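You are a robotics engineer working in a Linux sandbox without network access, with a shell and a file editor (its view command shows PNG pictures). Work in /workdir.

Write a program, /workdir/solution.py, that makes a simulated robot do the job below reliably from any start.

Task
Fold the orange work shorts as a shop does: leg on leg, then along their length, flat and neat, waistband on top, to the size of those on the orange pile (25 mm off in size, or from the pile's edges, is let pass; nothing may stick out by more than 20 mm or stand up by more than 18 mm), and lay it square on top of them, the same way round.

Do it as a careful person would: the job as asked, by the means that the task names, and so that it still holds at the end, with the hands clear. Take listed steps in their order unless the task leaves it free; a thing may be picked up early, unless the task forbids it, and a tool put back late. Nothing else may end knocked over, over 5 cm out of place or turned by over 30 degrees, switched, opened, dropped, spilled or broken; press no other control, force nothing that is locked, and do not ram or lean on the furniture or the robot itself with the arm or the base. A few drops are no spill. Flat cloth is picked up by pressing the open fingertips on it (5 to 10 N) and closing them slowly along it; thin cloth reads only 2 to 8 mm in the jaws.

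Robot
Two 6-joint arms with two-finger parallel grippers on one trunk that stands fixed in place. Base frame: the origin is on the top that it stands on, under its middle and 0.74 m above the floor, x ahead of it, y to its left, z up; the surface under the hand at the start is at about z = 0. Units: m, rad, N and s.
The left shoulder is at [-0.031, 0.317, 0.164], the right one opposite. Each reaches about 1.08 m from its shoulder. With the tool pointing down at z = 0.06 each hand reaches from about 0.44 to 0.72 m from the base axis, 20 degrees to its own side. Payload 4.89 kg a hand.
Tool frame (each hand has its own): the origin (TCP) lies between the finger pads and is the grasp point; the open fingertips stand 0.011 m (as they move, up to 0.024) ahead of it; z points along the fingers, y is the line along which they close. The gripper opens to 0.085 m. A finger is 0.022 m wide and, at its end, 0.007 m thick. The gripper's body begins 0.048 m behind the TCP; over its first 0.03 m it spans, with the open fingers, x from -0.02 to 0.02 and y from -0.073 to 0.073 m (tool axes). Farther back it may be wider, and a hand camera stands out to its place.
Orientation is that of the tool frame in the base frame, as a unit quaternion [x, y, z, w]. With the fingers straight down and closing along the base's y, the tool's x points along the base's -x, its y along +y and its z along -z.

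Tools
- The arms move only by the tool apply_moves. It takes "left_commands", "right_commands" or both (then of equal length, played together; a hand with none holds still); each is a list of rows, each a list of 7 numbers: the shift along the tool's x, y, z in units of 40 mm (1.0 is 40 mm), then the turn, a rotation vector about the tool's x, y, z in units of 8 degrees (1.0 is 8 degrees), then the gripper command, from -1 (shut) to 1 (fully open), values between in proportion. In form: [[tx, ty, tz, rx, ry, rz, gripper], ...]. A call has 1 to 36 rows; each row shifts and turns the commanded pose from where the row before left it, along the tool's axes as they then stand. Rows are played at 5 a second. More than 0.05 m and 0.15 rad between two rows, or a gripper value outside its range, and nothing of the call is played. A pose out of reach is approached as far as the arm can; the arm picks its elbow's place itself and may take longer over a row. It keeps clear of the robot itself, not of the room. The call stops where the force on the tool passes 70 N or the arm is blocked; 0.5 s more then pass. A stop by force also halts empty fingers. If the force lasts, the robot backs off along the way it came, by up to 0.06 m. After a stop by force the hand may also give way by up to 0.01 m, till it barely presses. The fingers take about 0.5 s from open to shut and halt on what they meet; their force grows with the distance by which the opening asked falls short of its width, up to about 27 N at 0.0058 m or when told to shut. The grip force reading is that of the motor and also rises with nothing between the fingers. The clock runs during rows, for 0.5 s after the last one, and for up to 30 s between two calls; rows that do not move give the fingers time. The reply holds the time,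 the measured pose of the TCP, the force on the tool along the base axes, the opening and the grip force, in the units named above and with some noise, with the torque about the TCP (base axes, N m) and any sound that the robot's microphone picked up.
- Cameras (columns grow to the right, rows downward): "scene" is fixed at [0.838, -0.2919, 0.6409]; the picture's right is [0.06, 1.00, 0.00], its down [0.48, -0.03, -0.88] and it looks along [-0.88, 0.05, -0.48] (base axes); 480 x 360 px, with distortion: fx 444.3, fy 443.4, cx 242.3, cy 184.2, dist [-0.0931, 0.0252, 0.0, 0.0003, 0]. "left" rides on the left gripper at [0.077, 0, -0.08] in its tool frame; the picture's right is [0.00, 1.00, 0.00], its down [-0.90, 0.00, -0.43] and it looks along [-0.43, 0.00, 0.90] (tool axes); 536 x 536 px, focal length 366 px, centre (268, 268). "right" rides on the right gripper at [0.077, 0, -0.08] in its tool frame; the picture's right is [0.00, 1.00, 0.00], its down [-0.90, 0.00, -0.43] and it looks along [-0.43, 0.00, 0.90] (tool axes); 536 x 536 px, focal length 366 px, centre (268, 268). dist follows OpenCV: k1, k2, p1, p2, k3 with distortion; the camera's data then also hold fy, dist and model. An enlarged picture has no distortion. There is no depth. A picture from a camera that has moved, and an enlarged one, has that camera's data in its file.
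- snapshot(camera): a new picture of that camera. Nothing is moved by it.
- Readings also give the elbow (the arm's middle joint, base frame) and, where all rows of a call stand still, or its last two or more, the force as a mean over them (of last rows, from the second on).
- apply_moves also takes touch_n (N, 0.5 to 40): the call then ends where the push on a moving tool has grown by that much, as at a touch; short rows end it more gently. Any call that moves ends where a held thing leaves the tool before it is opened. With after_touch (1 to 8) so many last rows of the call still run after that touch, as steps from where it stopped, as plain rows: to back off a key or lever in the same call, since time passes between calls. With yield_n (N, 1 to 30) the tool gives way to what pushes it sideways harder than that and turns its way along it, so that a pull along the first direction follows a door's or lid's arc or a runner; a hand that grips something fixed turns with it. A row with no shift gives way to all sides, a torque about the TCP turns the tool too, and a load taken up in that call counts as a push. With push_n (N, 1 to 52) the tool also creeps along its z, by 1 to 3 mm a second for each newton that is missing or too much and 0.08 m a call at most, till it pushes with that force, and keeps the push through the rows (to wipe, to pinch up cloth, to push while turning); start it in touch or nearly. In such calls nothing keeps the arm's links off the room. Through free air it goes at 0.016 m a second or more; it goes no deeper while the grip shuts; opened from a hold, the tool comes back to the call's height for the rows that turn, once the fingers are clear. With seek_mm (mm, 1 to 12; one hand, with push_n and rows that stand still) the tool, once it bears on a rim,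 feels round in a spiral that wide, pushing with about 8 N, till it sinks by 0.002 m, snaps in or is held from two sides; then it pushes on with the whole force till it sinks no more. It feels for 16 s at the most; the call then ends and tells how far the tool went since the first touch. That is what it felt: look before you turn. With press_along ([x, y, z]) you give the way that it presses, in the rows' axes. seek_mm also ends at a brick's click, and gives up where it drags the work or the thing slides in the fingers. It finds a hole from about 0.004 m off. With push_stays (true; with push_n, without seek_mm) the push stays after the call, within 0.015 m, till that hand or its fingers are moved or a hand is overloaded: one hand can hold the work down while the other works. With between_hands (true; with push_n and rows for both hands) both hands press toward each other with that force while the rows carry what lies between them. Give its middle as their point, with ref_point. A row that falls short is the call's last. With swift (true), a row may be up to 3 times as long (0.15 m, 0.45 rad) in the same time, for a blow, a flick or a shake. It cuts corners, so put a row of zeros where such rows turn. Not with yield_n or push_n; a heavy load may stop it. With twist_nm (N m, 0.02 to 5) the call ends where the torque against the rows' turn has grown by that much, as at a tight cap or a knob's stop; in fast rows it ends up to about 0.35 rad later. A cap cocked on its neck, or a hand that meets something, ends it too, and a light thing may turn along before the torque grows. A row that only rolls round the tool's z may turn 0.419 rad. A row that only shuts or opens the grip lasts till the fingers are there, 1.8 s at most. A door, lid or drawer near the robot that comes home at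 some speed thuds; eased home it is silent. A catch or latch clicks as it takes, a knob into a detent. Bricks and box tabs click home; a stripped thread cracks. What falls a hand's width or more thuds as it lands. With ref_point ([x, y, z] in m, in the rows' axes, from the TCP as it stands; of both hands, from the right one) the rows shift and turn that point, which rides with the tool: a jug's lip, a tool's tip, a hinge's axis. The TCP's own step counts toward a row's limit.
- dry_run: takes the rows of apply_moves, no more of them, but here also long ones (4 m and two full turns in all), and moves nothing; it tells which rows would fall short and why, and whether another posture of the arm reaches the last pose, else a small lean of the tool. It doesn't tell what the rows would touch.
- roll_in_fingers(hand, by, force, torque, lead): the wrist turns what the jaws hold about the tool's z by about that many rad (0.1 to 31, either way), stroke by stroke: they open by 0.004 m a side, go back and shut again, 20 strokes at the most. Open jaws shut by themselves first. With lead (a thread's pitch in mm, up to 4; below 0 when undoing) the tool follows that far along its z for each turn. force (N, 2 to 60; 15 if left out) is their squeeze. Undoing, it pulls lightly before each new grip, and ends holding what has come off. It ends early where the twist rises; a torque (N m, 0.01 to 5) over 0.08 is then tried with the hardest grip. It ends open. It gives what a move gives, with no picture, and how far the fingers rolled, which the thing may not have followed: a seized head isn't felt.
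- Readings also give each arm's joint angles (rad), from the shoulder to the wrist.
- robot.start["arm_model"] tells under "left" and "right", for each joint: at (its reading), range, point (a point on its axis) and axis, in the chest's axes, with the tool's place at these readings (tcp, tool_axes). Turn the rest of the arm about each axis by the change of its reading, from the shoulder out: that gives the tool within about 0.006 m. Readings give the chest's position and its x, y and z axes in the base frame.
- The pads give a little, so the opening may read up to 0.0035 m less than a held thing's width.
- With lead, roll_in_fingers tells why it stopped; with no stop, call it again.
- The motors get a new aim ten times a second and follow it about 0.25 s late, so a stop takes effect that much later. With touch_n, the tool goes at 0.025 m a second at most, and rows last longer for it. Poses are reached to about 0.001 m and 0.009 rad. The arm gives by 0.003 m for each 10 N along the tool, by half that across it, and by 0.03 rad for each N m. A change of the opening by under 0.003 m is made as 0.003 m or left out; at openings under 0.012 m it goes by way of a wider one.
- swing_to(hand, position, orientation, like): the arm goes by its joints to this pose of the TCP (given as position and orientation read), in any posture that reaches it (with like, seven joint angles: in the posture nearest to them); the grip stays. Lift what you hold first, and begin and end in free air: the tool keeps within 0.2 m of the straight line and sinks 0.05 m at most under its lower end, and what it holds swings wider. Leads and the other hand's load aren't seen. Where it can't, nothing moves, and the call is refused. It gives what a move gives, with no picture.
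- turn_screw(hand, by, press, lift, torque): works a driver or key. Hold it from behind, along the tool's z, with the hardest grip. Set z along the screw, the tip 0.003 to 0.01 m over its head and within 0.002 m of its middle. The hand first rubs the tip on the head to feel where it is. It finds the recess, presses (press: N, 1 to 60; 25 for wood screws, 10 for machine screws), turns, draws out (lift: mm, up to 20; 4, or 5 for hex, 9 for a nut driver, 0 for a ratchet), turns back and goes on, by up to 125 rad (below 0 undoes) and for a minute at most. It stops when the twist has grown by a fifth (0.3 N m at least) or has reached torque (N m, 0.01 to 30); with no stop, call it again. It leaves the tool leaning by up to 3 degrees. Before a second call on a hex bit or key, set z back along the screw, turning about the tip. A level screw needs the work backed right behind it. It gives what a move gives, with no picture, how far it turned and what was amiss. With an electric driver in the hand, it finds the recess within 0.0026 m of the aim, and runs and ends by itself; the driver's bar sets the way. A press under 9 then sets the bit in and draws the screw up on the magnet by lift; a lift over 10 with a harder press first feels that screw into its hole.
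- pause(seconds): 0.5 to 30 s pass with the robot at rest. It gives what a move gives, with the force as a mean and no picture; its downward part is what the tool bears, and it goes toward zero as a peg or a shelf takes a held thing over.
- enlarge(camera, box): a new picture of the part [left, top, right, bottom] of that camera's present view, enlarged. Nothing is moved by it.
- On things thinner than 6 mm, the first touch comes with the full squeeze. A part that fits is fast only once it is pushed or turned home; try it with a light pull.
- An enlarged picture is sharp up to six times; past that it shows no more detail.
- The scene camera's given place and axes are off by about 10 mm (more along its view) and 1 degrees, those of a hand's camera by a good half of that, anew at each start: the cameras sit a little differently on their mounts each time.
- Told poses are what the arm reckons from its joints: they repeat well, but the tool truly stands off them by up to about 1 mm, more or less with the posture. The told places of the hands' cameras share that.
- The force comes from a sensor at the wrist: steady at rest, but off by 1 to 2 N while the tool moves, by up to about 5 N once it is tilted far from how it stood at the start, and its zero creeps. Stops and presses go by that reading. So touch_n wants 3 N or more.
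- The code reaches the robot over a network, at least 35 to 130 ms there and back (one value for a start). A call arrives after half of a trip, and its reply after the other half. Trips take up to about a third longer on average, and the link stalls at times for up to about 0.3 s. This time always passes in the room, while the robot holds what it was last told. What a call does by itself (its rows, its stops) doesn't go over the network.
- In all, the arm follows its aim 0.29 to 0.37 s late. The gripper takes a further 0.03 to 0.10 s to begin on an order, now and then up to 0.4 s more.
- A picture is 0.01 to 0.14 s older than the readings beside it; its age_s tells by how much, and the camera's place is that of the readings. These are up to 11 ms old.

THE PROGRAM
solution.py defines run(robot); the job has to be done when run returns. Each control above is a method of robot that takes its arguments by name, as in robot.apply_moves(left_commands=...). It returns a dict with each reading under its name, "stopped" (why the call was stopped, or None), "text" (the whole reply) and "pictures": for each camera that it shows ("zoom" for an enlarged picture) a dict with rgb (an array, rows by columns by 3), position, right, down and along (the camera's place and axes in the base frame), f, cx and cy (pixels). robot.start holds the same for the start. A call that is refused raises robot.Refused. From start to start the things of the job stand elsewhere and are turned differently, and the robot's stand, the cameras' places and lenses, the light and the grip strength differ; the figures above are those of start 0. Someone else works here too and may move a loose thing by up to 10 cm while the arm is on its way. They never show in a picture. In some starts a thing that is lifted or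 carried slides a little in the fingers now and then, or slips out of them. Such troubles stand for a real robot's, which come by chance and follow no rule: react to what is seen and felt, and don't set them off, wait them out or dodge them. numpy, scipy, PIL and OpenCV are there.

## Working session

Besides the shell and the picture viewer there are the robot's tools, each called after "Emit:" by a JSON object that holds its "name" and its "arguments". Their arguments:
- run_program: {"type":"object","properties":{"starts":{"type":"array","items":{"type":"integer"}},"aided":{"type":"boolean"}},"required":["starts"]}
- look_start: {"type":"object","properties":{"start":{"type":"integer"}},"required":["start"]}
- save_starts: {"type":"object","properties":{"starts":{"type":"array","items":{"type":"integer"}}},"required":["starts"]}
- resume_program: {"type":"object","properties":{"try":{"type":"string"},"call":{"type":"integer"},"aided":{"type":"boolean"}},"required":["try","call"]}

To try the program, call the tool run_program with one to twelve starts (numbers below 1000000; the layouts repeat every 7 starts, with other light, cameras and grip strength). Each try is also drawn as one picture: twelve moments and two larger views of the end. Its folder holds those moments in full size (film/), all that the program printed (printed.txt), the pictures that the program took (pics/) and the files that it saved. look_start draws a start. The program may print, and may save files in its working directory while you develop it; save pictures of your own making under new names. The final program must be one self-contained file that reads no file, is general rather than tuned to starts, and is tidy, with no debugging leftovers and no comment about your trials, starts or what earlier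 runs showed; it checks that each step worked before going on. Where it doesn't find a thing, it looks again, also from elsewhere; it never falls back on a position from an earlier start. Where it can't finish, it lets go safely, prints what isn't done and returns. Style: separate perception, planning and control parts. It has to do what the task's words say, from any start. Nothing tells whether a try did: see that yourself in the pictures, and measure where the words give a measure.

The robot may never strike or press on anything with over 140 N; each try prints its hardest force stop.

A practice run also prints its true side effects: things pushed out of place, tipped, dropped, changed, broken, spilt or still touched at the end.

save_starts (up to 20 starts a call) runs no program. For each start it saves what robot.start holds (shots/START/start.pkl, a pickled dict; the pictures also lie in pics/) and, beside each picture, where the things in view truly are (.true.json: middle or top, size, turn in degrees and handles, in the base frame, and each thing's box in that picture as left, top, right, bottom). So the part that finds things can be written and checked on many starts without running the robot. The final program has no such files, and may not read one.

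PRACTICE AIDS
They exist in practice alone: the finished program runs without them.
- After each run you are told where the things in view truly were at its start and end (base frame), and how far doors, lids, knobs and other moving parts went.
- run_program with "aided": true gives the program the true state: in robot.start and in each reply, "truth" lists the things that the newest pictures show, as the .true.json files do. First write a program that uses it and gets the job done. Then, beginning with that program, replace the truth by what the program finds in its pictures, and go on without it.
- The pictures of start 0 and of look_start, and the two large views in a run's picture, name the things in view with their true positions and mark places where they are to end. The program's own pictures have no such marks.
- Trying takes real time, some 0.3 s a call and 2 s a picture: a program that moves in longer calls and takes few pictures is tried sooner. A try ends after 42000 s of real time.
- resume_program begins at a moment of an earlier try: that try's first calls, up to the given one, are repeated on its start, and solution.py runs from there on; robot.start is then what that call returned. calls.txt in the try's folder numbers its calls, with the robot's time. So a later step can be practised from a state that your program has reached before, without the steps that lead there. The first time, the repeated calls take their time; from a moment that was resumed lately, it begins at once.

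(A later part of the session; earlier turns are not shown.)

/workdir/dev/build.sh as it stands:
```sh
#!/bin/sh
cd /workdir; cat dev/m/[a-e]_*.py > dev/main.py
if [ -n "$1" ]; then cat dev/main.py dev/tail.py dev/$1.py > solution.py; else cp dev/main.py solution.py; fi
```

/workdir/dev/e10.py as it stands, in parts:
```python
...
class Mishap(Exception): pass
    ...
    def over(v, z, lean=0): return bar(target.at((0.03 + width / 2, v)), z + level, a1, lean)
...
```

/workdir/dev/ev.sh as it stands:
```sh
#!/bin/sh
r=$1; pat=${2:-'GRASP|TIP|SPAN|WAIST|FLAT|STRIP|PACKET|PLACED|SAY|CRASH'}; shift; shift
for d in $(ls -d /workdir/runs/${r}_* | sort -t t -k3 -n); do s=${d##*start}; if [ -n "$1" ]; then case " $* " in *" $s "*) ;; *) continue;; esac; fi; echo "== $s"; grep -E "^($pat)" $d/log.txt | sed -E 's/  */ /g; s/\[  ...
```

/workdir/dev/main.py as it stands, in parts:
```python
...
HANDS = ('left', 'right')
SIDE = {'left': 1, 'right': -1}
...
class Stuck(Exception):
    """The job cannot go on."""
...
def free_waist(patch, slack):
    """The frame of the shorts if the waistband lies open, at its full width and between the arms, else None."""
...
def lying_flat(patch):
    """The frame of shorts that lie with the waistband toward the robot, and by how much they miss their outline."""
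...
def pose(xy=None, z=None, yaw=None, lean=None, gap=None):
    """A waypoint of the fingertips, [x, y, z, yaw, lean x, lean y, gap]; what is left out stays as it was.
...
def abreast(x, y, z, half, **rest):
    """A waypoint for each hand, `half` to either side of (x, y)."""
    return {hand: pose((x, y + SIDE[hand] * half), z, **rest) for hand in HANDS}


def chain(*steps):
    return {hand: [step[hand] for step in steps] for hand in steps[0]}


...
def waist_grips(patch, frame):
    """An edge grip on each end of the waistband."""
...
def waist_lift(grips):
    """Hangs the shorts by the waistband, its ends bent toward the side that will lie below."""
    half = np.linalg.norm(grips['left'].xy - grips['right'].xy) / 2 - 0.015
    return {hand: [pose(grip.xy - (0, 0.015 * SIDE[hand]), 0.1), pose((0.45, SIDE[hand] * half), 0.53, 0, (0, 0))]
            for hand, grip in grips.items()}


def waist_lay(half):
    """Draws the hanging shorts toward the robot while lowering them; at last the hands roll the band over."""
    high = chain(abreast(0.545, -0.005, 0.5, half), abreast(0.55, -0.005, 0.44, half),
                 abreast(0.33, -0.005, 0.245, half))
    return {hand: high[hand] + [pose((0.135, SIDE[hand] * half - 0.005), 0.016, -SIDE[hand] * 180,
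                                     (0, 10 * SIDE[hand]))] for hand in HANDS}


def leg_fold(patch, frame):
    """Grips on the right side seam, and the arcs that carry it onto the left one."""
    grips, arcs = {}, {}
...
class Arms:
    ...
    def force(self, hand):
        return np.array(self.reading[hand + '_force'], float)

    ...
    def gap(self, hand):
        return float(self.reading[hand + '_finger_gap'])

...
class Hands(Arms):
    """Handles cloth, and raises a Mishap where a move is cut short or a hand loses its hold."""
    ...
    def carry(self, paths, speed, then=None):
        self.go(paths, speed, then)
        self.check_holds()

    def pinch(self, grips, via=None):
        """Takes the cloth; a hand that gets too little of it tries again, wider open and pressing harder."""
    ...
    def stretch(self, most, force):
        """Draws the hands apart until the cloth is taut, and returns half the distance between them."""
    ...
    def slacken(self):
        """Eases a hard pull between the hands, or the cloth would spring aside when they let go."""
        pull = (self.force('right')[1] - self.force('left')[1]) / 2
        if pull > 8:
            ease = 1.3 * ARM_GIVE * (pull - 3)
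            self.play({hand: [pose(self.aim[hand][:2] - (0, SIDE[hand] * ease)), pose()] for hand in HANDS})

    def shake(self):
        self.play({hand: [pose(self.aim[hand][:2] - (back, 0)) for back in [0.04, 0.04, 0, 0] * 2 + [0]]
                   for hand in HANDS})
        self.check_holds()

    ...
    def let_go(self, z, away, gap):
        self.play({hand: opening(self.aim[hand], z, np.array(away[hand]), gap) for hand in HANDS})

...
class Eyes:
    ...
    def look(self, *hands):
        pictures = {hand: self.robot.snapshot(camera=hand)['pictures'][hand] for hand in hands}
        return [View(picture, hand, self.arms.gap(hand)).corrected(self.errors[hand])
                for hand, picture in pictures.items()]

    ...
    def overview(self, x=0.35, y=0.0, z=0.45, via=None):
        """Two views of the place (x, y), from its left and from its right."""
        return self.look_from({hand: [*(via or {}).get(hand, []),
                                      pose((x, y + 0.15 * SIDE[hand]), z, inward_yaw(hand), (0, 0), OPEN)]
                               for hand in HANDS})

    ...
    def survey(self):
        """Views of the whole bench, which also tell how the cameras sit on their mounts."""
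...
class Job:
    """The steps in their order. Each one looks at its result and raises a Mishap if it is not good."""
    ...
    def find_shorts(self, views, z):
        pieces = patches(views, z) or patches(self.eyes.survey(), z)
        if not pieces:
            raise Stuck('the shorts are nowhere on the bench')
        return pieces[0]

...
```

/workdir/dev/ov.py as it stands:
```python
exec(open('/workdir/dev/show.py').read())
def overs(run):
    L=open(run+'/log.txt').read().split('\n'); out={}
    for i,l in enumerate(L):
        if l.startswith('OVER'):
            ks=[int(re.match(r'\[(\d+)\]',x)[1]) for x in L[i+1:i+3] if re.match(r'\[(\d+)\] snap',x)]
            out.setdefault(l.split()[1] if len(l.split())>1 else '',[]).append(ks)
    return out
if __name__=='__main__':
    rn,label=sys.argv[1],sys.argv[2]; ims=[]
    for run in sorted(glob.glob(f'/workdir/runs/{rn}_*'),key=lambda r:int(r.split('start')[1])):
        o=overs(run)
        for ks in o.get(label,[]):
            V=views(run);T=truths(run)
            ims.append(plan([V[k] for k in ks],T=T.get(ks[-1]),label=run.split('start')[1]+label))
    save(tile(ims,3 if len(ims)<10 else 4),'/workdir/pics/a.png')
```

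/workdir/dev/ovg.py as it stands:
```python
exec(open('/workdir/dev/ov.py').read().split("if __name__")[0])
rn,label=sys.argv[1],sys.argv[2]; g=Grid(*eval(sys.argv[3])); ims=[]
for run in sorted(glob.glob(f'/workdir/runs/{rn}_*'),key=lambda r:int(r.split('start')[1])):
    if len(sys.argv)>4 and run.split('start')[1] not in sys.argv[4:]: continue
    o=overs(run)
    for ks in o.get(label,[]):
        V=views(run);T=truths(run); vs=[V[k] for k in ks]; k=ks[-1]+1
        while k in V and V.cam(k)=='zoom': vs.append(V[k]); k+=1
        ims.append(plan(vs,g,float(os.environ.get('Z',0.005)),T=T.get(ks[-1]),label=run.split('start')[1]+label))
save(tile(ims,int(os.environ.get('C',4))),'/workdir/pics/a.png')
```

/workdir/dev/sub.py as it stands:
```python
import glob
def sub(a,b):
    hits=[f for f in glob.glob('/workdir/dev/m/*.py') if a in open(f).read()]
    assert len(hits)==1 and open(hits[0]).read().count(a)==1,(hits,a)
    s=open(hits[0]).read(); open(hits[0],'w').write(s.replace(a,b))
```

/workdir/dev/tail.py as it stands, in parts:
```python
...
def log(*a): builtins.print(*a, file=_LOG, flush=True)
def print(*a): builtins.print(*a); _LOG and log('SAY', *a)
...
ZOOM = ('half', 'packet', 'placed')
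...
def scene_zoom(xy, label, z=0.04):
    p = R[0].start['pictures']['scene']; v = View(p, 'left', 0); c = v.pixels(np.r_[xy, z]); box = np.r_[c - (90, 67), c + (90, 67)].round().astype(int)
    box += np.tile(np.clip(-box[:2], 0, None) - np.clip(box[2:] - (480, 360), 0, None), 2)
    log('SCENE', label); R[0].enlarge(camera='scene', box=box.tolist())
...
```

```bash
cd /workdir && cat > dev/v23.py <<'EOF'
def variant(k):
    global PATIENCE, ZOOM
    PATIENCE = 100; ZOOM = ()
    def lay_path(kind, half):
        if kind == 'base': return waist_lay(half)
        ease = float(kind[1:]) / 1000
        high = chain(abreast(0.545, -0.005, 0.5, half), abreast(0.55, -0.005, 0.44, half), abreast(0.33, -0.005, 0.245, half - ease * (kind[0] == 'A') / 2))
        def low(hand, x, z, h, yaw): return pose((x, SIDE[hand] * h - 0.005), z, -SIDE[hand] * yaw, (0, 10 * SIDE[hand]))
        if kind[0] == 'A':
            return {h: high[h] + [pose((0.29, SIDE[h] * (half - ease) - 0.005), 0.2, -SIDE[h] * 40, (0, 2 * SIDE[h])), low(h, 0.155, 0.04, half - ease, 180), low(h, 0.135, 0.016, half, 180)] for h in HANDS}
        return {h: high[h] + [low(h, 0.165, 0.05, half - ease / 2, 0), low(h, 0.162, 0.045, half - ease, 40), low(h, 0.155, 0.035, half - ease, 180), low(h, 0.135, 0.016, half, 180)] for h in HANDS}
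    def spread(self, shorts, waist):
        H = self.hands; grips = waist_grips(shorts, waist)
        H.pinch(grips); H.carry(waist_lift(grips), 0.4)
        kinds = ['base', 'B18', 'A10', 'A18'] if k % 2 == 0 else ['A18', 'base', 'A10', 'B18']
        if k % 6 == 5: kinds = ['A18', 'base', 'B18', 'A10']
        for i, kind in enumerate(kinds):
            half = H.stretch(0.37, 4) - 0.004
            if i in (0, 3): H.shake()
            H.carry(lay_path(kind, half), 0.3)
            log('ROLL', kind, round(2 * half + 0.008, 3), 'pull', round((H.force('right')[1] - H.force('left')[1]) / 2, 1), 'gaps', H.gap('left'), H.gap('right'))
            self.eyes.look(*HANDS); scene_zoom((0.135, 0), kind)
            if i < 3:
                H.carry(chain(abreast(0.16, -0.005, 0.05, half - 0.012), abreast(0.33, -0.005, 0.26, half - 0.012, yaw=0, lean=(0, 0)), abreast(0.45, 0, 0.53, half - 0.012)), 0.4)
        H.slacken()
        H.let_go(0.005, {hand: (-0.01, 0.012 * SIDE[hand]) for hand in HANDS}, 0.04)
        views = self.eyes.overview(0.32, via=chain(abreast(0.2, 0, 0.25, 0.17)))
        lying_flat(self.find_shorts(views, 0.004))
        raise Stuck('the test is over')
    Job.spread = spread
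    _un = Job.untangle
    def untangle(self, shorts):
        views = _un(self, shorts)
        if self.untanglings == 1: self.deadline = 1e9
        else: self.deadline = 0
        return views
    _flatten = Job.flatten
    def flatten(self, views):
        views = _un(self, self.find_shorts(views, 0.015))
        shorts = self.find_shorts(views, 0.004)
        waist = free_waist(shorts, 0.02)
        if not waist: raise Stuck('no waist')
        self.spread(shorts, waist)
    Job.flatten = flatten
    def do(self):
        try: self.flatten(self.eyes.survey())
        except Mishap as m: raise Stuck(str(m))
    Job.do = do
    Hands.put_down = lambda H: None
EOF
sh dev/build.sh v23; for k in 0 1; do echo "== $k"; PG=0.07 ST=$k timeout 500 python3 dev/t11.py 2>&1 | grep -E '!!!!|^(SAY|CRASH|Taking|Not|The|ROLL)|Error|line' | cut -c1-200; done
```

```text
== 0
ROLL base 0.355 pull 0.0 gaps 0.006 0.006
ROLL B18 0.355 pull 0.0 gaps 0.006 0.006
ROLL A10 0.355 pull 0.0 gaps 0.006 0.006
ROLL A18 0.355 pull 0.0 gaps 0.006 0.006
Not done: the shorts are not folded on the pile, because the test is over.
== 1
ROLL A18 0.355 pull 0.0 gaps 0.006 0.006
ROLL base 0.355 pull 0.0 gaps 0.006 0.006
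ROLL A10 0.355 pull 0.0 gaps 0.006 0.006
ROLL B18 0.355 pull 0.0 gaps 0.006 0.006
Not done: the shorts are not folded on the pile, because the test is over.
```

Emit:
{"name": "run_program", "arguments": {"starts": [156,157,158,159,160,161,162,163,164,165,166,167], "aided": true}}

```text
start 156: the program ran to its end; ended at 67 s after 36 calls; force stops 0; side effects: ws shorts is still touched; picture: runs/023_start156/film.png
truly, at the start (base frame, m): orange work shorts middle [0.077, -0.173, 0.03], its own corners (two of the hem, then the upper outer ends) [[0.02, -0.175, 0.001], [0.109, -0.068, 0.002], [0.053, -0.143, 0.029], [0.187, -0.122, 0.002]], the middle of its top edge [0.156, -0.108, 0.002], 22% lying open
truly, at the end (base frame, m): orange work shorts middle [0.438, -0.001, 0.305], its own corners (two of the hem, then the upper outer ends) [[0.436, -0.089, 0.091], [0.342, 0.16, 0.084], [0.468, 0.119, 0.524], [0.471, -0.117, 0.526]], the middle of its top edge [0.511, -0.005, 0.429], 15% lying open
Not done: the shorts are not folded on the pile, because the left hand fell short.

start 157: the program ran to its end; ended at 107 s after 58 calls; force stops 0; side effects: none; picture: runs/023_start157/film.png
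truly, at the start (base frame, m): orange work shorts middle [0.077, -0.173, 0.03], its own corners (two of the hem, then the upper outer ends) [[0.02, -0.175, 0.001], [0.109, -0.068, 0.002], [0.053, -0.143, 0.029], [0.187, -0.122, 0.002]], the middle of its top edge [0.156, -0.108, 0.002], 22% lying open; folded orange shorts middle [0.109, -0.703, 0.024], turned -100.0 degrees; folded orange shorts middle [0.092, -0.704, 0.008], turned -102.0 degrees
truly, at the end (base frame, m): orange work shorts middle [0.329, -0.016, 0.006], its own corners (two of the hem, then the upper outer ends) [[0.538, -0.28, 0.005], [0.518, 0.274, 0.002], [0.108, 0.163, 0.017], [0.101, -0.18, 0.008]], the middle of its top edge [0.1, -0.01, 0.003], 88% lying open
Not done: the shorts are not folded on the pile, because the test is over.

start 158: the program ran to its end; ended at 103 s after 58 calls; force stops 0; side effects: none; picture: runs/023_start158/film.png
truly, at the start (base frame, m): orange work shorts middle [0.077, -0.173, 0.03], its own corners (two of the hem, then the upper outer ends) [[0.02, -0.175, 0.001], [0.109, -0.068, 0.002], [0.053, -0.143, 0.029], [0.187, -0.122, 0.002]], the middle of its top edge [0.156, -0.108, 0.002], 22% lying open; folded orange shorts middle [0.206, -0.673, 0.024], turned -77.0 degrees; folded orange shorts middle [0.192, -0.682, 0.008], turned -79.0 degrees
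truly, at the end (base frame, m): orange work shorts middle [0.338, -0.012, 0.006], its own corners (two of the hem, then the upper outer ends) [[0.534, -0.246, 0.001], [0.512, 0.275, 0.002], [0.097, 0.162, 0.011], [0.106, -0.178, 0.01]], the middle of its top edge [0.102, -0.013, 0.003], 88% lying open
Not done: the shorts are not folded on the pile, because the test is over.

start 159: the program ran to its end; ended at 55 s after 30 calls; force stops 0; side effects: ws shorts is still touched; picture: runs/023_start159/film.png
truly, at the start (base frame, m): orange work shorts middle [0.077, -0.173, 0.03], its own corners (two of the hem, then the upper outer ends) [[0.02, -0.175, 0.001], [0.109, -0.068, 0.002], [0.053, -0.143, 0.029], [0.187, -0.122, 0.002]], the middle of its top edge [0.156, -0.108, 0.002], 22% lying open
truly, at the end (base frame, m): orange work shorts middle [0.436, -0.201, 0.226], its own corners (two of the hem, then the upper outer ends) [[0.386, -0.273, 0.107], [0.437, -0.072, 0.01], [0.509, -0.246, 0.178], [0.467, -0.178, 0.538]], the middle of its top edge [0.475, -0.211, 0.367], 9% lying open
Not done: the shorts are not folded on the pile, because the cloth left the left hand.

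start 160: the program ran to its end; ended at 47 s after 27 calls; force stops 0; side effects: none; picture: runs/023_start160/film.png
truly, at the start (base frame, m): orange work shorts middle [0.077, -0.173, 0.03], its own corners (two of the hem, then the upper outer ends) [[0.02, -0.175, 0.001], [0.109, -0.068, 0.002], [0.053, -0.143, 0.029], [0.187, -0.122, 0.002]], the middle of its top edge [0.156, -0.108, 0.002], 22% lying open
truly, at the end (base frame, m): orange work shorts middle [0.17, -0.06, 0.016], its own corners (two of the hem, then the upper outer ends) [[0.244, -0.262, 0.04], [0.174, 0.335, 0.014], [0.073, -0.077, 0.005], [0.098, -0.294, 0.009]], the middle of its top edge [0.205, -0.181, 0.002], 33% lying open
Not done: the shorts are not folded on the pile, because no waist.

start 161: the program ran to its end; ended at 107 s after 58 calls; force stops 0; side effects: none; picture: runs/023_start161/film.png
truly, at the start (base frame, m): orange work shorts middle [0.077, -0.173, 0.03], its own corners (two of the hem, then the upper outer ends) [[0.02, -0.175, 0.001], [0.109, -0.068, 0.002], [0.053, -0.143, 0.029], [0.187, -0.122, 0.002]], the middle of its top edge [0.156, -0.108, 0.002], 22% lying open; folded orange shorts middle [0.207, -0.688, 0.024], turned -84.0 degrees; folded orange shorts middle [0.19, -0.699, 0.008], turned -86.0 degrees
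truly, at the end (base frame, m): orange work shorts middle [0.335, -0.022, 0.006], its own corners (two of the hem, then the upper outer ends) [[0.56, -0.287, 0.009], [0.518, 0.269, 0.002], [0.099, 0.151, 0.009], [0.102, -0.185, 0.007]], the middle of its top edge [0.098, -0.02, 0.005], 89% lying open
Not done: the shorts are not folded on the pile, because the test is over.

start 162: the program ran to its end; ended at 47 s after 27 calls; force stops 0; side effects: none; picture: runs/023_start162/film.png
truly, at the start (base frame, m): orange work shorts middle [0.077, -0.173, 0.03], its own corners (two of the hem, then the upper outer ends) [[0.02, -0.175, 0.001], [0.109, -0.068, 0.002], [0.053, -0.143, 0.029], [0.187, -0.122, 0.002]], the middle of its top edge [0.156, -0.108, 0.002], 22% lying open
truly, at the end (base frame, m): orange work shorts middle [0.27, 0.006, 0.01], its own corners (two of the hem, then the upper outer ends) [[0.199, -0.131, 0.041], [0.228, 0.29, 0.006], [0.379, 0.14, 0.002], [0.483, -0.166, 0.012]], the middle of its top edge [0.482, 0.01, 0.002], 64% lying open
Not done: the shorts are not folded on the pile, because no waist.

start 163: the program ran to its end; ended at 106 s after 58 calls; force stops 0; side effects: none; picture: runs/023_start163/film.png
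truly, at the start (base frame, m): orange work shorts middle [0.077, -0.173, 0.03], its own corners (two of the hem, then the upper outer ends) [[0.02, -0.175, 0.001], [0.109, -0.068, 0.002], [0.053, -0.143, 0.029], [0.187, -0.122, 0.002]], the middle of its top edge [0.156, -0.108, 0.002], 22% lying open; folded orange shorts middle [0.135, -0.678, 0.024], turned -81.0 degrees; folded orange shorts middle [0.12, -0.688, 0.008], turned -84.0 degrees
truly, at the end (base frame, m): orange work shorts middle [0.335, -0.018, 0.006], its own corners (two of the hem, then the upper outer ends) [[0.518, -0.246, 0.002], [0.531, 0.272, 0.006], [0.108, 0.159, 0.007], [0.104, -0.181, 0.013]], the middle of its top edge [0.101, -0.011, 0.003], 88% lying open
Not done: the shorts are not folded on the pile, because the test is over.

start 164: the program ran to its end; ended at 98 s after 49 calls; force stops 0; side effects: ws shorts is still touched; picture: runs/023_start164/film.png
truly, at the start (base frame, m): orange work shorts middle [0.077, -0.173, 0.03], its own corners (two of the hem, then the upper outer ends) [[0.02, -0.175, 0.001], [0.109, -0.068, 0.002], [0.053, -0.143, 0.029], [0.187, -0.122, 0.002]], the middle of its top edge [0.156, -0.108, 0.002], 22% lying open; folded orange shorts middle [0.109, -0.703, 0.024], turned -99.0 degrees; folded orange shorts middle [0.092, -0.704, 0.008], turned -102.0 degrees
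truly, at the end (base frame, m): orange work shorts middle [0.426, -0.263, 0.243], its own corners (two of the hem, then the upper outer ends) [[0.34, -0.337, 0.139], [0.485, -0.294, 0.01], [0.456, -0.345, 0.228], [0.473, -0.183, 0.541]], the middle of its top edge [0.465, -0.271, 0.394], 18% lying open
Not done: the shorts are not folded on the pile, because the cloth left the left hand.

start 165: the program ran to its end; ended at 112 s after 59 calls; force stops 0; side effects: none; picture: runs/023_start165/film.png
truly, at the start (base frame, m): orange work shorts middle [0.077, -0.173, 0.03], its own corners (two of the hem, then the upper outer ends) [[0.02, -0.175, 0.001], [0.109, -0.068, 0.002], [0.053, -0.143, 0.029], [0.187, -0.122, 0.002]], the middle of its top edge [0.156, -0.108, 0.002], 22% lying open; folded orange shorts middle [0.206, -0.673, 0.024], turned -77.0 degrees; folded orange shorts middle [0.192, -0.682, 0.008], turned -79.0 degrees
truly, at the end (base frame, m): orange work shorts middle [0.333, 0.007, 0.005], its own corners (two of the hem, then the upper outer ends) [[0.575, -0.267, 0.013], [0.499, 0.244, 0.002], [0.101, 0.163, 0.009], [0.105, -0.167, 0.013]], the middle of its top edge [0.104, -0.005, 0.002], 92% lying open
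Not done: the shorts are not folded on the pile, because the test is over.

start 166: the program ran to its end; ended at 46 s after 27 calls; force stops 0; side effects: none; picture: runs/023_start166/film.png
truly, at the start (base frame, m): orange work shorts middle [0.077, -0.173, 0.03], its own corners (two of the hem, then the upper outer ends) [[0.02, -0.175, 0.001], [0.109, -0.068, 0.002], [0.053, -0.143, 0.029], [0.187, -0.122, 0.002]], the middle of its top edge [0.156, -0.108, 0.002], 22% lying open
truly, at the end (base frame, m): orange work shorts middle [0.267, 0.006, 0.009], its own corners (two of the hem, then the upper outer ends) [[0.115, -0.278, 0.004], [0.196, 0.317, 0.001], [0.38, 0.146, 0.001], [0.482, -0.153, 0.009]], the middle of its top edge [0.482, 0.015, 0.001], 68% lying open
Not done: the shorts are not folded on the pile, because no waist.

start 167: the program ran to its end; ended at 112 s after 58 calls; force stops 0; side effects: none; picture: runs/023_start167/film.png
truly, at the start (base frame, m): orange work shorts middle [0.077, -0.173, 0.03], its own corners (two of the hem, then the upper outer ends) [[0.02, -0.175, 0.001], [0.109, -0.068, 0.002], [0.053, -0.143, 0.029], [0.187, -0.122, 0.001]], the middle of its top edge [0.156, -0.108, 0.002], 22% lying open
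truly, at the end (base frame, m): orange work shorts middle [0.338, -0.002, 0.005], its own corners (two of the hem, then the upper outer ends) [[0.558, -0.291, 0.012], [0.576, 0.291, 0.003], [0.104, 0.164, 0.01], [0.106, -0.176, 0.008]], the middle of its top edge [0.103, -0.008, 0.003], 92% lying open
Not done: the shorts are not folded on the pile, because the test is over.
```

```bash
cd /workdir; W=170 dev/ev.sh 023 'TIP|ROLL|FLAT|SAY'; for s in 156 159 164; do echo == $s; grep -v snap runs/023_start$s/log.txt | tail -9 | sed -E 's/  */ /g; s/\[ /[/g; s/(^|[^0-9])0\./\1./g' | cut -c1-230; done; C=6 python3 dev/ovg.py 023 HH "0.0,0.62,-0.4,0.4,0.0028"; cp pics/a.png pics/b.png;  C=6 python3 dev/ovg.py 023 flat "0.0,0.62,-0.4,0.4,0.0028"
```

```text
== 156
TIP [.401 -.163] from [.41 -.56 .2 ] L .50 H1 .007 H0 .237
TIP [.362 .127] from [.4 .72 .236] L .71 H0 .007 W3 .187
ROLL base .351 pull 56.6 gaps .002 .003
SAY Not done: the shorts are not folded on the pile, because the left hand fell short.
== 157
TIP [.418 -.153] from [.41 -.56 .2 ] L .51 H1 .004 H0 .19
TIP [.33 .113] from [.4 .72 .236] L .73 H0 .01 W3 .171
ROLL A18 .352 pull 5.9 gaps .003 .003
ROLL base .352 pull 5.4 gaps .002 .002
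ROLL A10 .352 pull 3.9 gaps .002 .002
ROLL B18 .352 pull 4.8 gaps .002 .002
FLAT [.102 -.016] -.7 .01 lack [.01 -.003 .001 .001 .001 .001 -.008 .002 .006 -.001 .014 .045] crotch .276 top .032 Wz [.017 .008]
SAY Not done: the shorts are not folded on the pile, because the test is over.
== 158
TIP [.447 -.141] from [.41 -.56 .2 ] L .52 H1 .006 H0 .223
TIP [.345 .131] from [.4 .72 .236] L .71 H0 .006 W3 .137
ROLL base .354 pull 2.6 gaps .002 .003
ROLL B18 .361 pull 6.3 gaps .002 .003
ROLL A10 .359 pull 5.1 gaps .001 .003
ROLL A18 .36 pull 3.9 gaps .001 .003
FLAT [.103 -.012] .0 .009 lack [. -.001 .004 .008 .001 .007 .005 .009 .008 .007 .021 .344] crotch .291 top .04 Wz [.011 .01 ]
SAY Not done: the shorts are not folded on the pile, because the test is over.
== 159
TIP [.423 -.151] from [.41 -.56 .2 ] L .51 H1 .006 H0 .191
TIP [.293 .137] from [.4 .72 .236] L .71 H0 .03 W3 .059
SAY Not done: the shorts are not folded on the pile, because the cloth left the left hand.
== 160
TIP [.417 -.151] from [.41 -.56 .2 ] L .51 H1 .006 H0 .201
TIP [.304 .157] from [.4 .72 .236] L .69 W3 .035 H0 .042
SAY Not done: the shorts are not folded on the pile, because no waist.
== 161
TIP [.419 -.161] from [.41 -.56 .2 ] L .50 H1 .007 H0 .204
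TIP [.308 .131] from [.4 .72 .236] L .71 H0 .011 W3 .132
ROLL A18 .354 pull 2.6 gaps .001 .003
ROLL base .359 pull 1.7 gaps .001 .003
ROLL B18 .359 pull 4.8 gaps .001 .003
ROLL A10 .36 pull 4.0 gaps .001 .003
FLAT [.099 -.022] .3 .007 lack [.002 -.002 .001 .005 .002 .004 .006 .006 .007 .006 .007 -.001] crotch .285 top .033 Wz [.009 .007]
SAY Not done: the shorts are not folded on the pile, because the test is over.
== 162
TIP [.421 -.161] from [.41 -.56 .2 ] L .50 H1 .008 H0 .212
TIP [.334 .143] from [.4 .72 .236] L .70 H0 .009 W3 .076
SAY Not done: the shorts are not folded on the pile, because no waist.
== 163
TIP [.42 -.155] from [.41 -.56 .2 ] L .51 H1 .008 H0 .205
TIP [.308 .139] from [.4 .72 .236] L .71 H0 .015 W3 .076
ROLL A18 .352 pull 4.8 gaps .003 .003
ROLL base .352 pull 3.9 gaps .002 .003
ROLL A10 .353 pull 4.5 gaps .002 .003
ROLL B18 .351 pull 5.0 gaps .002 .003
FLAT [.102 -.011] -1.7 .008 lack [.005 -.002 -. .004 .005 .005 .003 .003 .008 .003 .042 .015] crotch .28 top .03 Wz [.007 .013]
SAY Not done: the shorts are not folded on the pile, because the test is over.
== 164
TIP [.417 -.155] from [.41 -.56 .2 ] L .50 H1 .008 H0 .192
TIP [.292 .14 ] from [.4 .72 .236] L .71 H0 .018 W3 .073
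ROLL base .351 pull 9.0 gaps .003 .004
ROLL B18 .352 pull 4.2 gaps .003 .004
ROLL A10 .352 pull 3.9 gaps .002 .004
SAY Not done: the shorts are not folded on the pile, because the cloth left the left hand.
== 165
TIP [.412 -.143] from [.41 -.56 .2 ] L .52 H1 .006 H0 .219
TIP [.351 .143] from [.4 .72 .236] L .70 H0 .021 W3 .071
ROLL A18 .353 pull 3.6 gaps .003 .002
ROLL base .353 pull 3.8 gaps .002 .002
ROLL A10 .353 pull 8.0 gaps .003 .002
ROLL B18 .353 pull 8.6 gaps .002 .002
FLAT [.102 .003] .7 .005 lack [-.001 .005 -.003 -.003 -.001 -.006 .003 -.011 .003 -.005 .005 .03 ] crotch .284 top .026 Wz [.009 .013]
SAY Not done: the shorts are not folded on the pile, because the test is over.
== 166
TIP [.422 -.161] from [.41 -.56 .2 ] L .50 H1 .006 H0 .195
TIP [.343 .131] from [.4 .72 .236] L .71 H0 .008 W3 .143
SAY Not done: the shorts are not folded on the pile, because no waist.
== 167
TIP [.408 -.159] from [.41 -.56 .2 ] L .50 H1 .002 H0 .194
TIP [.32 .121] from [.4 .72 .236] L .72 H0 .008 W3 .156
ROLL A18 .353 pull 10.4 gaps .003 .003
ROLL base .347 pull 8.1 gaps .002 .003
ROLL B18 .348 pull 8.0 gaps .002 .003
ROLL A10 .348 pull 4.6 gaps .002 .003
FLAT [.105 -.003] .2 .007 lack [-.001 .006 . -. -.001 -.001 -.001 -.003 .002 -.003 . -.006] crotch .279 top .031 Wz [.01 .008]
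SAY Not done: the shorts are not folded on the pile, because the test is over.
== 156
SPAN .351
[30] t=56.6 (9 rows 2.5s, real 73) | l [.449 .176 .553] F[-.5, -3.3, -.7] g3.1 | r [.45 -.176 .554] F[.0, 3.0, -1.3] g2.8 
[31] t=62.2 (24 rows 5.6s, real 199) | l [.138 .146 .045] F[1.1, -57.2, 1.4] g2.8 | r [.137 -.159 .045] F[.7, 56.0, .9] g3.1 
ROLL base .351 pull 56.6 gaps .0028 .0031
SCENE base
[35] t=66.5 (17 rows 4.3s, real 139) | l [.449 .118 .546] F[.5, -.4, -.6] g2.8 | r [.451 -.116 .544] F[-.3, -.2, -1.2] g2.8 
SAY Not done: the shorts are not folded on the pile, because the left hand fell short.
OVER end
END {'name': 'orange work shorts', 'centre': [.435, -.001, .305], 'corners': [[.493, -.126, .082], [.455, .136, .082], [.335, .168, .112], [.427, -.175, .092]], 'top_z': .536, 'own_corners': [[.429, -.087, .09], [.339, .166, .086]
== 159
[24] t=46.9 (5 rows 1.7s, real 9) | l [.35 .15 .462] F[.2, .0, -.6] g85.3 | r [.351 -.149 .46 ] F[-.5, -.1, -1.0] g85.3 
OVER HH
WAIST [.478 -.014] 182.4 None .3603541184972927
[27] t=50.9 (15 rows 4.0s, real 87) | l [.445 .16 .028] F[-.1, -4.6, 9.7] g6.5 | r [.459 -.191 .027] F[-.8, 4.3, 6.4] g3.1 
[28] t=53.4 (8 rows 2.5s, real 77) | l [.452 .159 .553] F[.1, -.3, -1.9] g4.0 | r [.45 -.158 .553] F[-.5, .4, -1.8] g3.1 
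[29] t=55.2 (2 rows 1.8s, real 47) | l [.45 .177 .555] F[.5, .8, -.1] g.0 | r [.45 -.177 .553] F[-.3, .5, -3.0] g3.1 stopped in row 2 (right hand): the force on the tool changed by as muc 
SAY Not done: the shorts are not folded on the pile, because the cloth left the left hand.
OVER end
END {'name': 'orange work shorts', 'centre': [.437, -.188, .226], 'corners': [[.522, -.21, .177], [.439, -.052, .009], [.362, -.124, .033], [.381, -.274, .11]], 'top_z': .548, 'own_corners': [[.388, -.265, .105], [.439, -.052, .00
== 164
SPAN .352
[43] t=91.2 (25 rows 5.8s, real 143) | l [.133 .163 .042] F[1.2, -3.9, -.1] g2.9 | r [.136 -.173 .039] F[.4, 3.9, -.2] g4.0 
ROLL A10 .352 pull 3.9 gaps .0029 .004
SCENE A10
[47] t=95.9 (17 rows 4.7s, real 96) | l [.452 .16 .552] F[.5, -.2, -1.3] g2.5 | r [.451 -.162 .553] F[-.6, .4, -1.5] g4.0 
[48] t=98.0 (3 rows 2.1s, real 44) | l [.45 .18 .554] F[-.2, .7, .0] g.4 | r [.45 -.18 .554] F[-.5, -.8, -2.2] g4.0 stopped in row 3 (left hand): the force on the tool changed by as much 
SAY Not done: the shorts are not folded on the pile, because the cloth left the left hand.
OVER end
END {'name': 'orange work shorts', 'centre': [.423, -.277, .248], 'corners': [[.576, -.362, .166], [.475, -.178, .529], [.277, -.209, .064], [.333, -.372, .152]], 'top_z': .549, 'own_corners': [[.33, -.357, .149], [.485, -.294, .0
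```

View /workdir/pics/b.png

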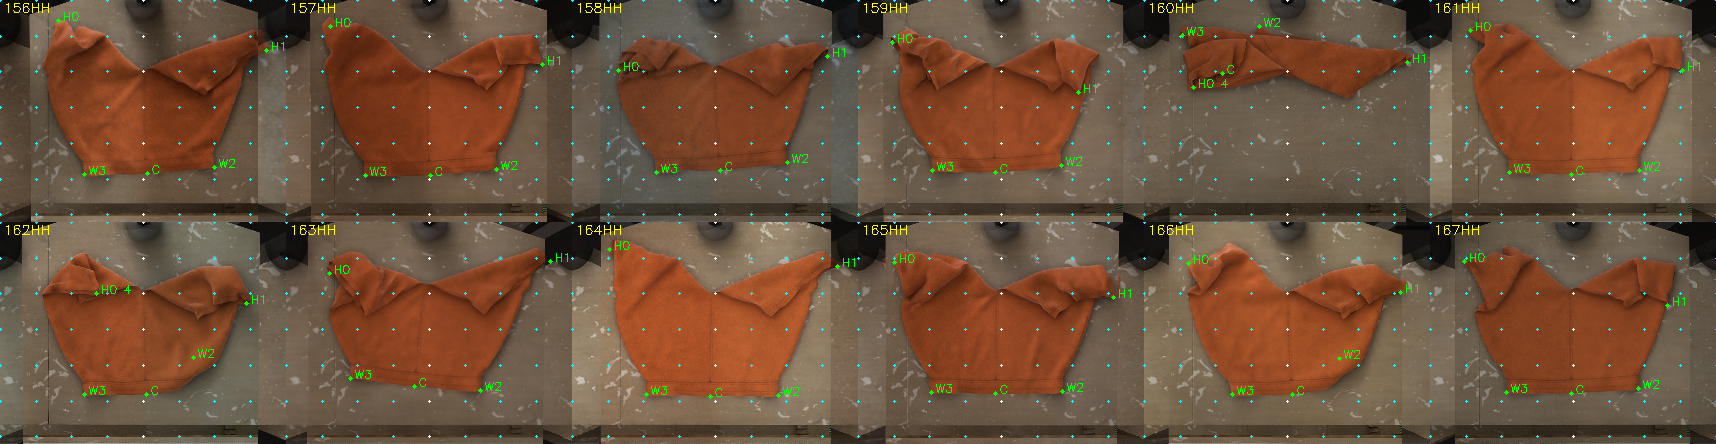

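View /workdir/pics/a.png

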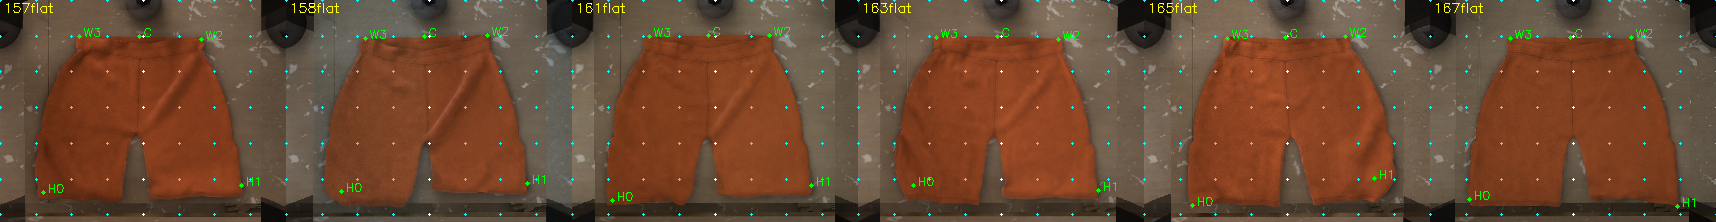

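```bash
cd /workdir && mkdir -p dev/old/m22 && cp dev/m/*.py dev/old/m22/ && python3 - <<'EOF'
exec(open('/workdir/dev/sub.py').read())
sub('''    """Draws the hanging shorts toward the robot while lowering them; at last the hands roll the band over."""
    high = chain(abreast(0.545, -0.005, 0.5, half), abreast(0.55, -0.005, 0.44, half),
                 abreast(0.33, -0.005, 0.245, half))
    return {hand: high[hand] + [pose((0.135, SIDE[hand] * half - 0.005), 0.016, -SIDE[hand] * 180,
                                     (0, 10 * SIDE[hand]))] for hand in HANDS}
''','''    """Draws the hanging shorts toward the robot while lowering them; at last the hands roll the band over.

    The band is let sag while the hands turn, or it would wind round the fingers.
    """
    course = [(0.545, 0.5, 0, 0, 0), (0.55, 0.44, 0, 0, 0), (0.33, 0.245, 0.009, 0, 0), (0.29, 0.2, 0.018, 40, 2),
              (0.155, 0.04, 0.018, 180, 10), (0.135, 0.016, 0, 180, 10)]
    return {hand: [pose((x, side * (half - ease) - 0.005), z, -side * turn, (0, side * lean))
                   for x, z, ease, turn, lean in course] for hand, side in SIDE.items()}
''')
EOF
cat > dev/v24.py <<'EOF'
def variant(k):
    global ZOOM
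    ZOOM = ()
EOF
sh dev/build.sh v24; awk 'length>120' dev/main.py
ST=6 python3 dev/t11.py 2>&1 | grep -E '!!!!|^(SAY|CRASH|Taking|Not|The)|Error|line' | cut -c1-200
MIR=-1 LS="[0.3,0.3,0.65]" RELAY=1 FAIL=1 ST=6 python3 dev/t11.py 2>&1 | grep -E '!!!!|^(SAY|CRASH|Taking|Not|The)|Error|line' | cut -c1-200
python3 - <<'EOF'
import ast,re
src=open('/workdir/dev/main.py').read(); t=ast.parse(src)
names=[n.name for n in ast.walk(t) if isinstance(n,(ast.FunctionDef,ast.ClassDef))]+[x.id for n in t.body if isinstance(n,ast.Assign) for x in n.targets if isinstance(x,ast.Name)]
print([n for n in set(names) if len(re.findall(r'\b'+n+r'\b',src))<2])
EOF
cat dev/size.py dev/rel.py | head -60
```

```text
  !!!! {'r.bracket': (0.014, 9)} ['do', 'fold_legs', 'press']
The shorts lie folded on the pile.
  !!!! {'r.bracket': (0.014, 9)} ['do', 'fold_legs', 'press']
Taking the job up again: the shorts do not lie square on the pile
  !!!! {'r.bracket': (0.014, 9)} ['do', 'fold_legs', 'press']
The shorts lie folded on the pile.
[]
exec(open('/workdir/dev/rel.py').read().split("if __name__=='__main__':\n  rn")[0])
rn=sys.argv[1]; ims=[]
for run in sorted(glob.glob(f'/workdir/runs/{rn}_*'),key=lambda r:int(r.split('start')[1])):
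    S=scans(run); s=run.split('start')[1]
    if not S or (len(sys.argv)>2 and s not in sys.argv[2:]): continue
    V=views(run); T=truths(run); L=open(run+'/log.txt').read().split('\n')
    for ks,xy,top in (S if os.environ.get('ALL') else S[-1:]):
        i=next(i for i,l in enumerate(L) if l.startswith(f'[{ks[0]}] snap')); pl=[l for l in L[:i] if l.startswith('PILE')][-1]
        m=re.match(r'PILE \[(.*?)\] (\S+) \S+ (.*)',pl); seen=folded_about(np.array(m[1].split(),float),180+float(m[2])); tr=eval(m[3]) or (middle(seen),float(m[2]))
        box=Frame(np.array(tr[0][:2]),180+tr[1])
        vs=[V[k] for k in ks]; grid=Grid(xy[0]-0.18,xy[0]+0.18,xy[1]-0.2,xy[1]+0.2,0.0015); H=relief(vs,grid,PILE_HEIGHT+np.arange(-0.005,0.06,0.0015))
        m=ndimage.binary_opening(ndimage.binary_fill_holes(H>0.0335),iterations=2); P=np.stack([grid.x[m],grid.y[m]],1)
        o=box.own(P); r=cv2.minAreaRect((o*1000).astype(np.float32)); q=seen.own(P)
        print(s,'top',top,round(H.max(),4),'true-box frame',o.min(0),o.max(0),'size',np.ptp(o,axis=0),'rect',np.round(r[1]),round(wrap(r[2],90),1),'| seen frame',q.min(0),q.max(0),'box in seen',seen.own(box.origin),round(box.angle-seen.angle,1))
        g2=Grid(xy[0]-0.18,xy[0]+0.18,xy[1]-0.2,xy[1]+0.2,0.0008); im=plan(vs,g2,0.045,T=T.get(ks[-1]),label=s)
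        cv2.polylines(im,[g2.cells(box.at(np.array([(-1,-1),(1,-1),(1,1),(-1,1)])*(0.1585,0.139))).round().astype(np.int32)],True,(0,255,255),1)
        cv2.polylines(im,[g2.cells(seen.at(FOLDED_SHAPE)).round().astype(np.int32)],True,(255,255,0),1)
        for c in cv2.findContours(m.astype(np.uint8),cv2.RETR_EXTERNAL,cv2.CHAIN_APPROX_NONE)[0]: cv2.polylines(im,[g2.cells(grid.xy(c[:,0])).round().astype(np.int32)],True,(255,255,255),1)
        ims.append(im)
save(tile(ims,4),'/workdir/pics/a.png')
exec(open('/workdir/dev/ov.py').read().split("if __name__")[0])
def scans(run):
    L=open(run+'/log.txt').read().split('\n'); out=[]
    for i,l in enumerate(L):
        if l=='SCAN':
            ks=[]; j=i+1
            while j<len(L) and not L[j].startswith('BUMPS'):
                m=re.match(r'\[(\d+)\] snap',L[j]); j+=1
                if m: ks.append(int(m[1]))
            if j<len(L):
                m=re.match(r'BUMPS \[(.*?)\] top (\S+)',L[j]); out.append((ks,np.array(m[1].split(),float),float(m[2]) if m[2]!='None' else np.nan))
    return out
if __name__=='__main__':
  rn=sys.argv[1]; ims=[]; cols=0
  for s in sys.argv[2:]:
    run=f'/workdir/runs/{rn}_start{s}'; V=views(run); T=truths(run); S=scans(run); cols=len(S)+1
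    for ks,xy,top in S:
        vs=[V[k] for k in ks]
        grid=Grid(xy[0]-0.18,xy[0]+0.18,xy[1]-0.2,xy[1]+0.2,0.0015); H=relief(vs,grid,PILE_HEIGHT+np.arange(-0.005,0.06,0.0015))
        im=cv2.applyColorMap(np.clip((H-0.032)/0.045*255,0,255).astype(np.uint8),cv2.COLORMAP_TURBO)[...,::-1].copy(); im=cv2.resize(im,None,fx=1.3,fy=1.3)
        cv2.putText(im,f'{s} top {top} max {H.max():.3f}',(3,12),0,0.45,(255,255,255),1); ims.append(im); print(s,top,round(H.max(),4))
    ims.append(cv2.resize(plan(vs,grid,0.05,T=T.get(ks[-1])),None,fx=1.3,fy=1.3))
  save(tile(ims,int(os.environ.get('C',cols))),'/workdir/pics/a.png')
```

```bash
cd /workdir && sh dev/build.sh && cp solution.py dev/old/solution_024.py && grep -c '' solution.py && grep -nE 'truth|open\(|log\(|pickle' solution.py
```

```text
1251
124:    red, green, blue = np.log(cv2.GaussianBlur(rgb, (0, 0), 0.7).astype(np.float32) + 3).transpose(2, 0, 1)
126:    plain = (redness < 0.3) & (red > np.log(50))
127:    return (redness > (np.median(redness[plain]) if plain.any() else 0.08) + 0.21) & (red > np.log(30))
377:    grey = np.log(view.rgb[..., :2].sum(2, dtype=np.float32) + 10)
```

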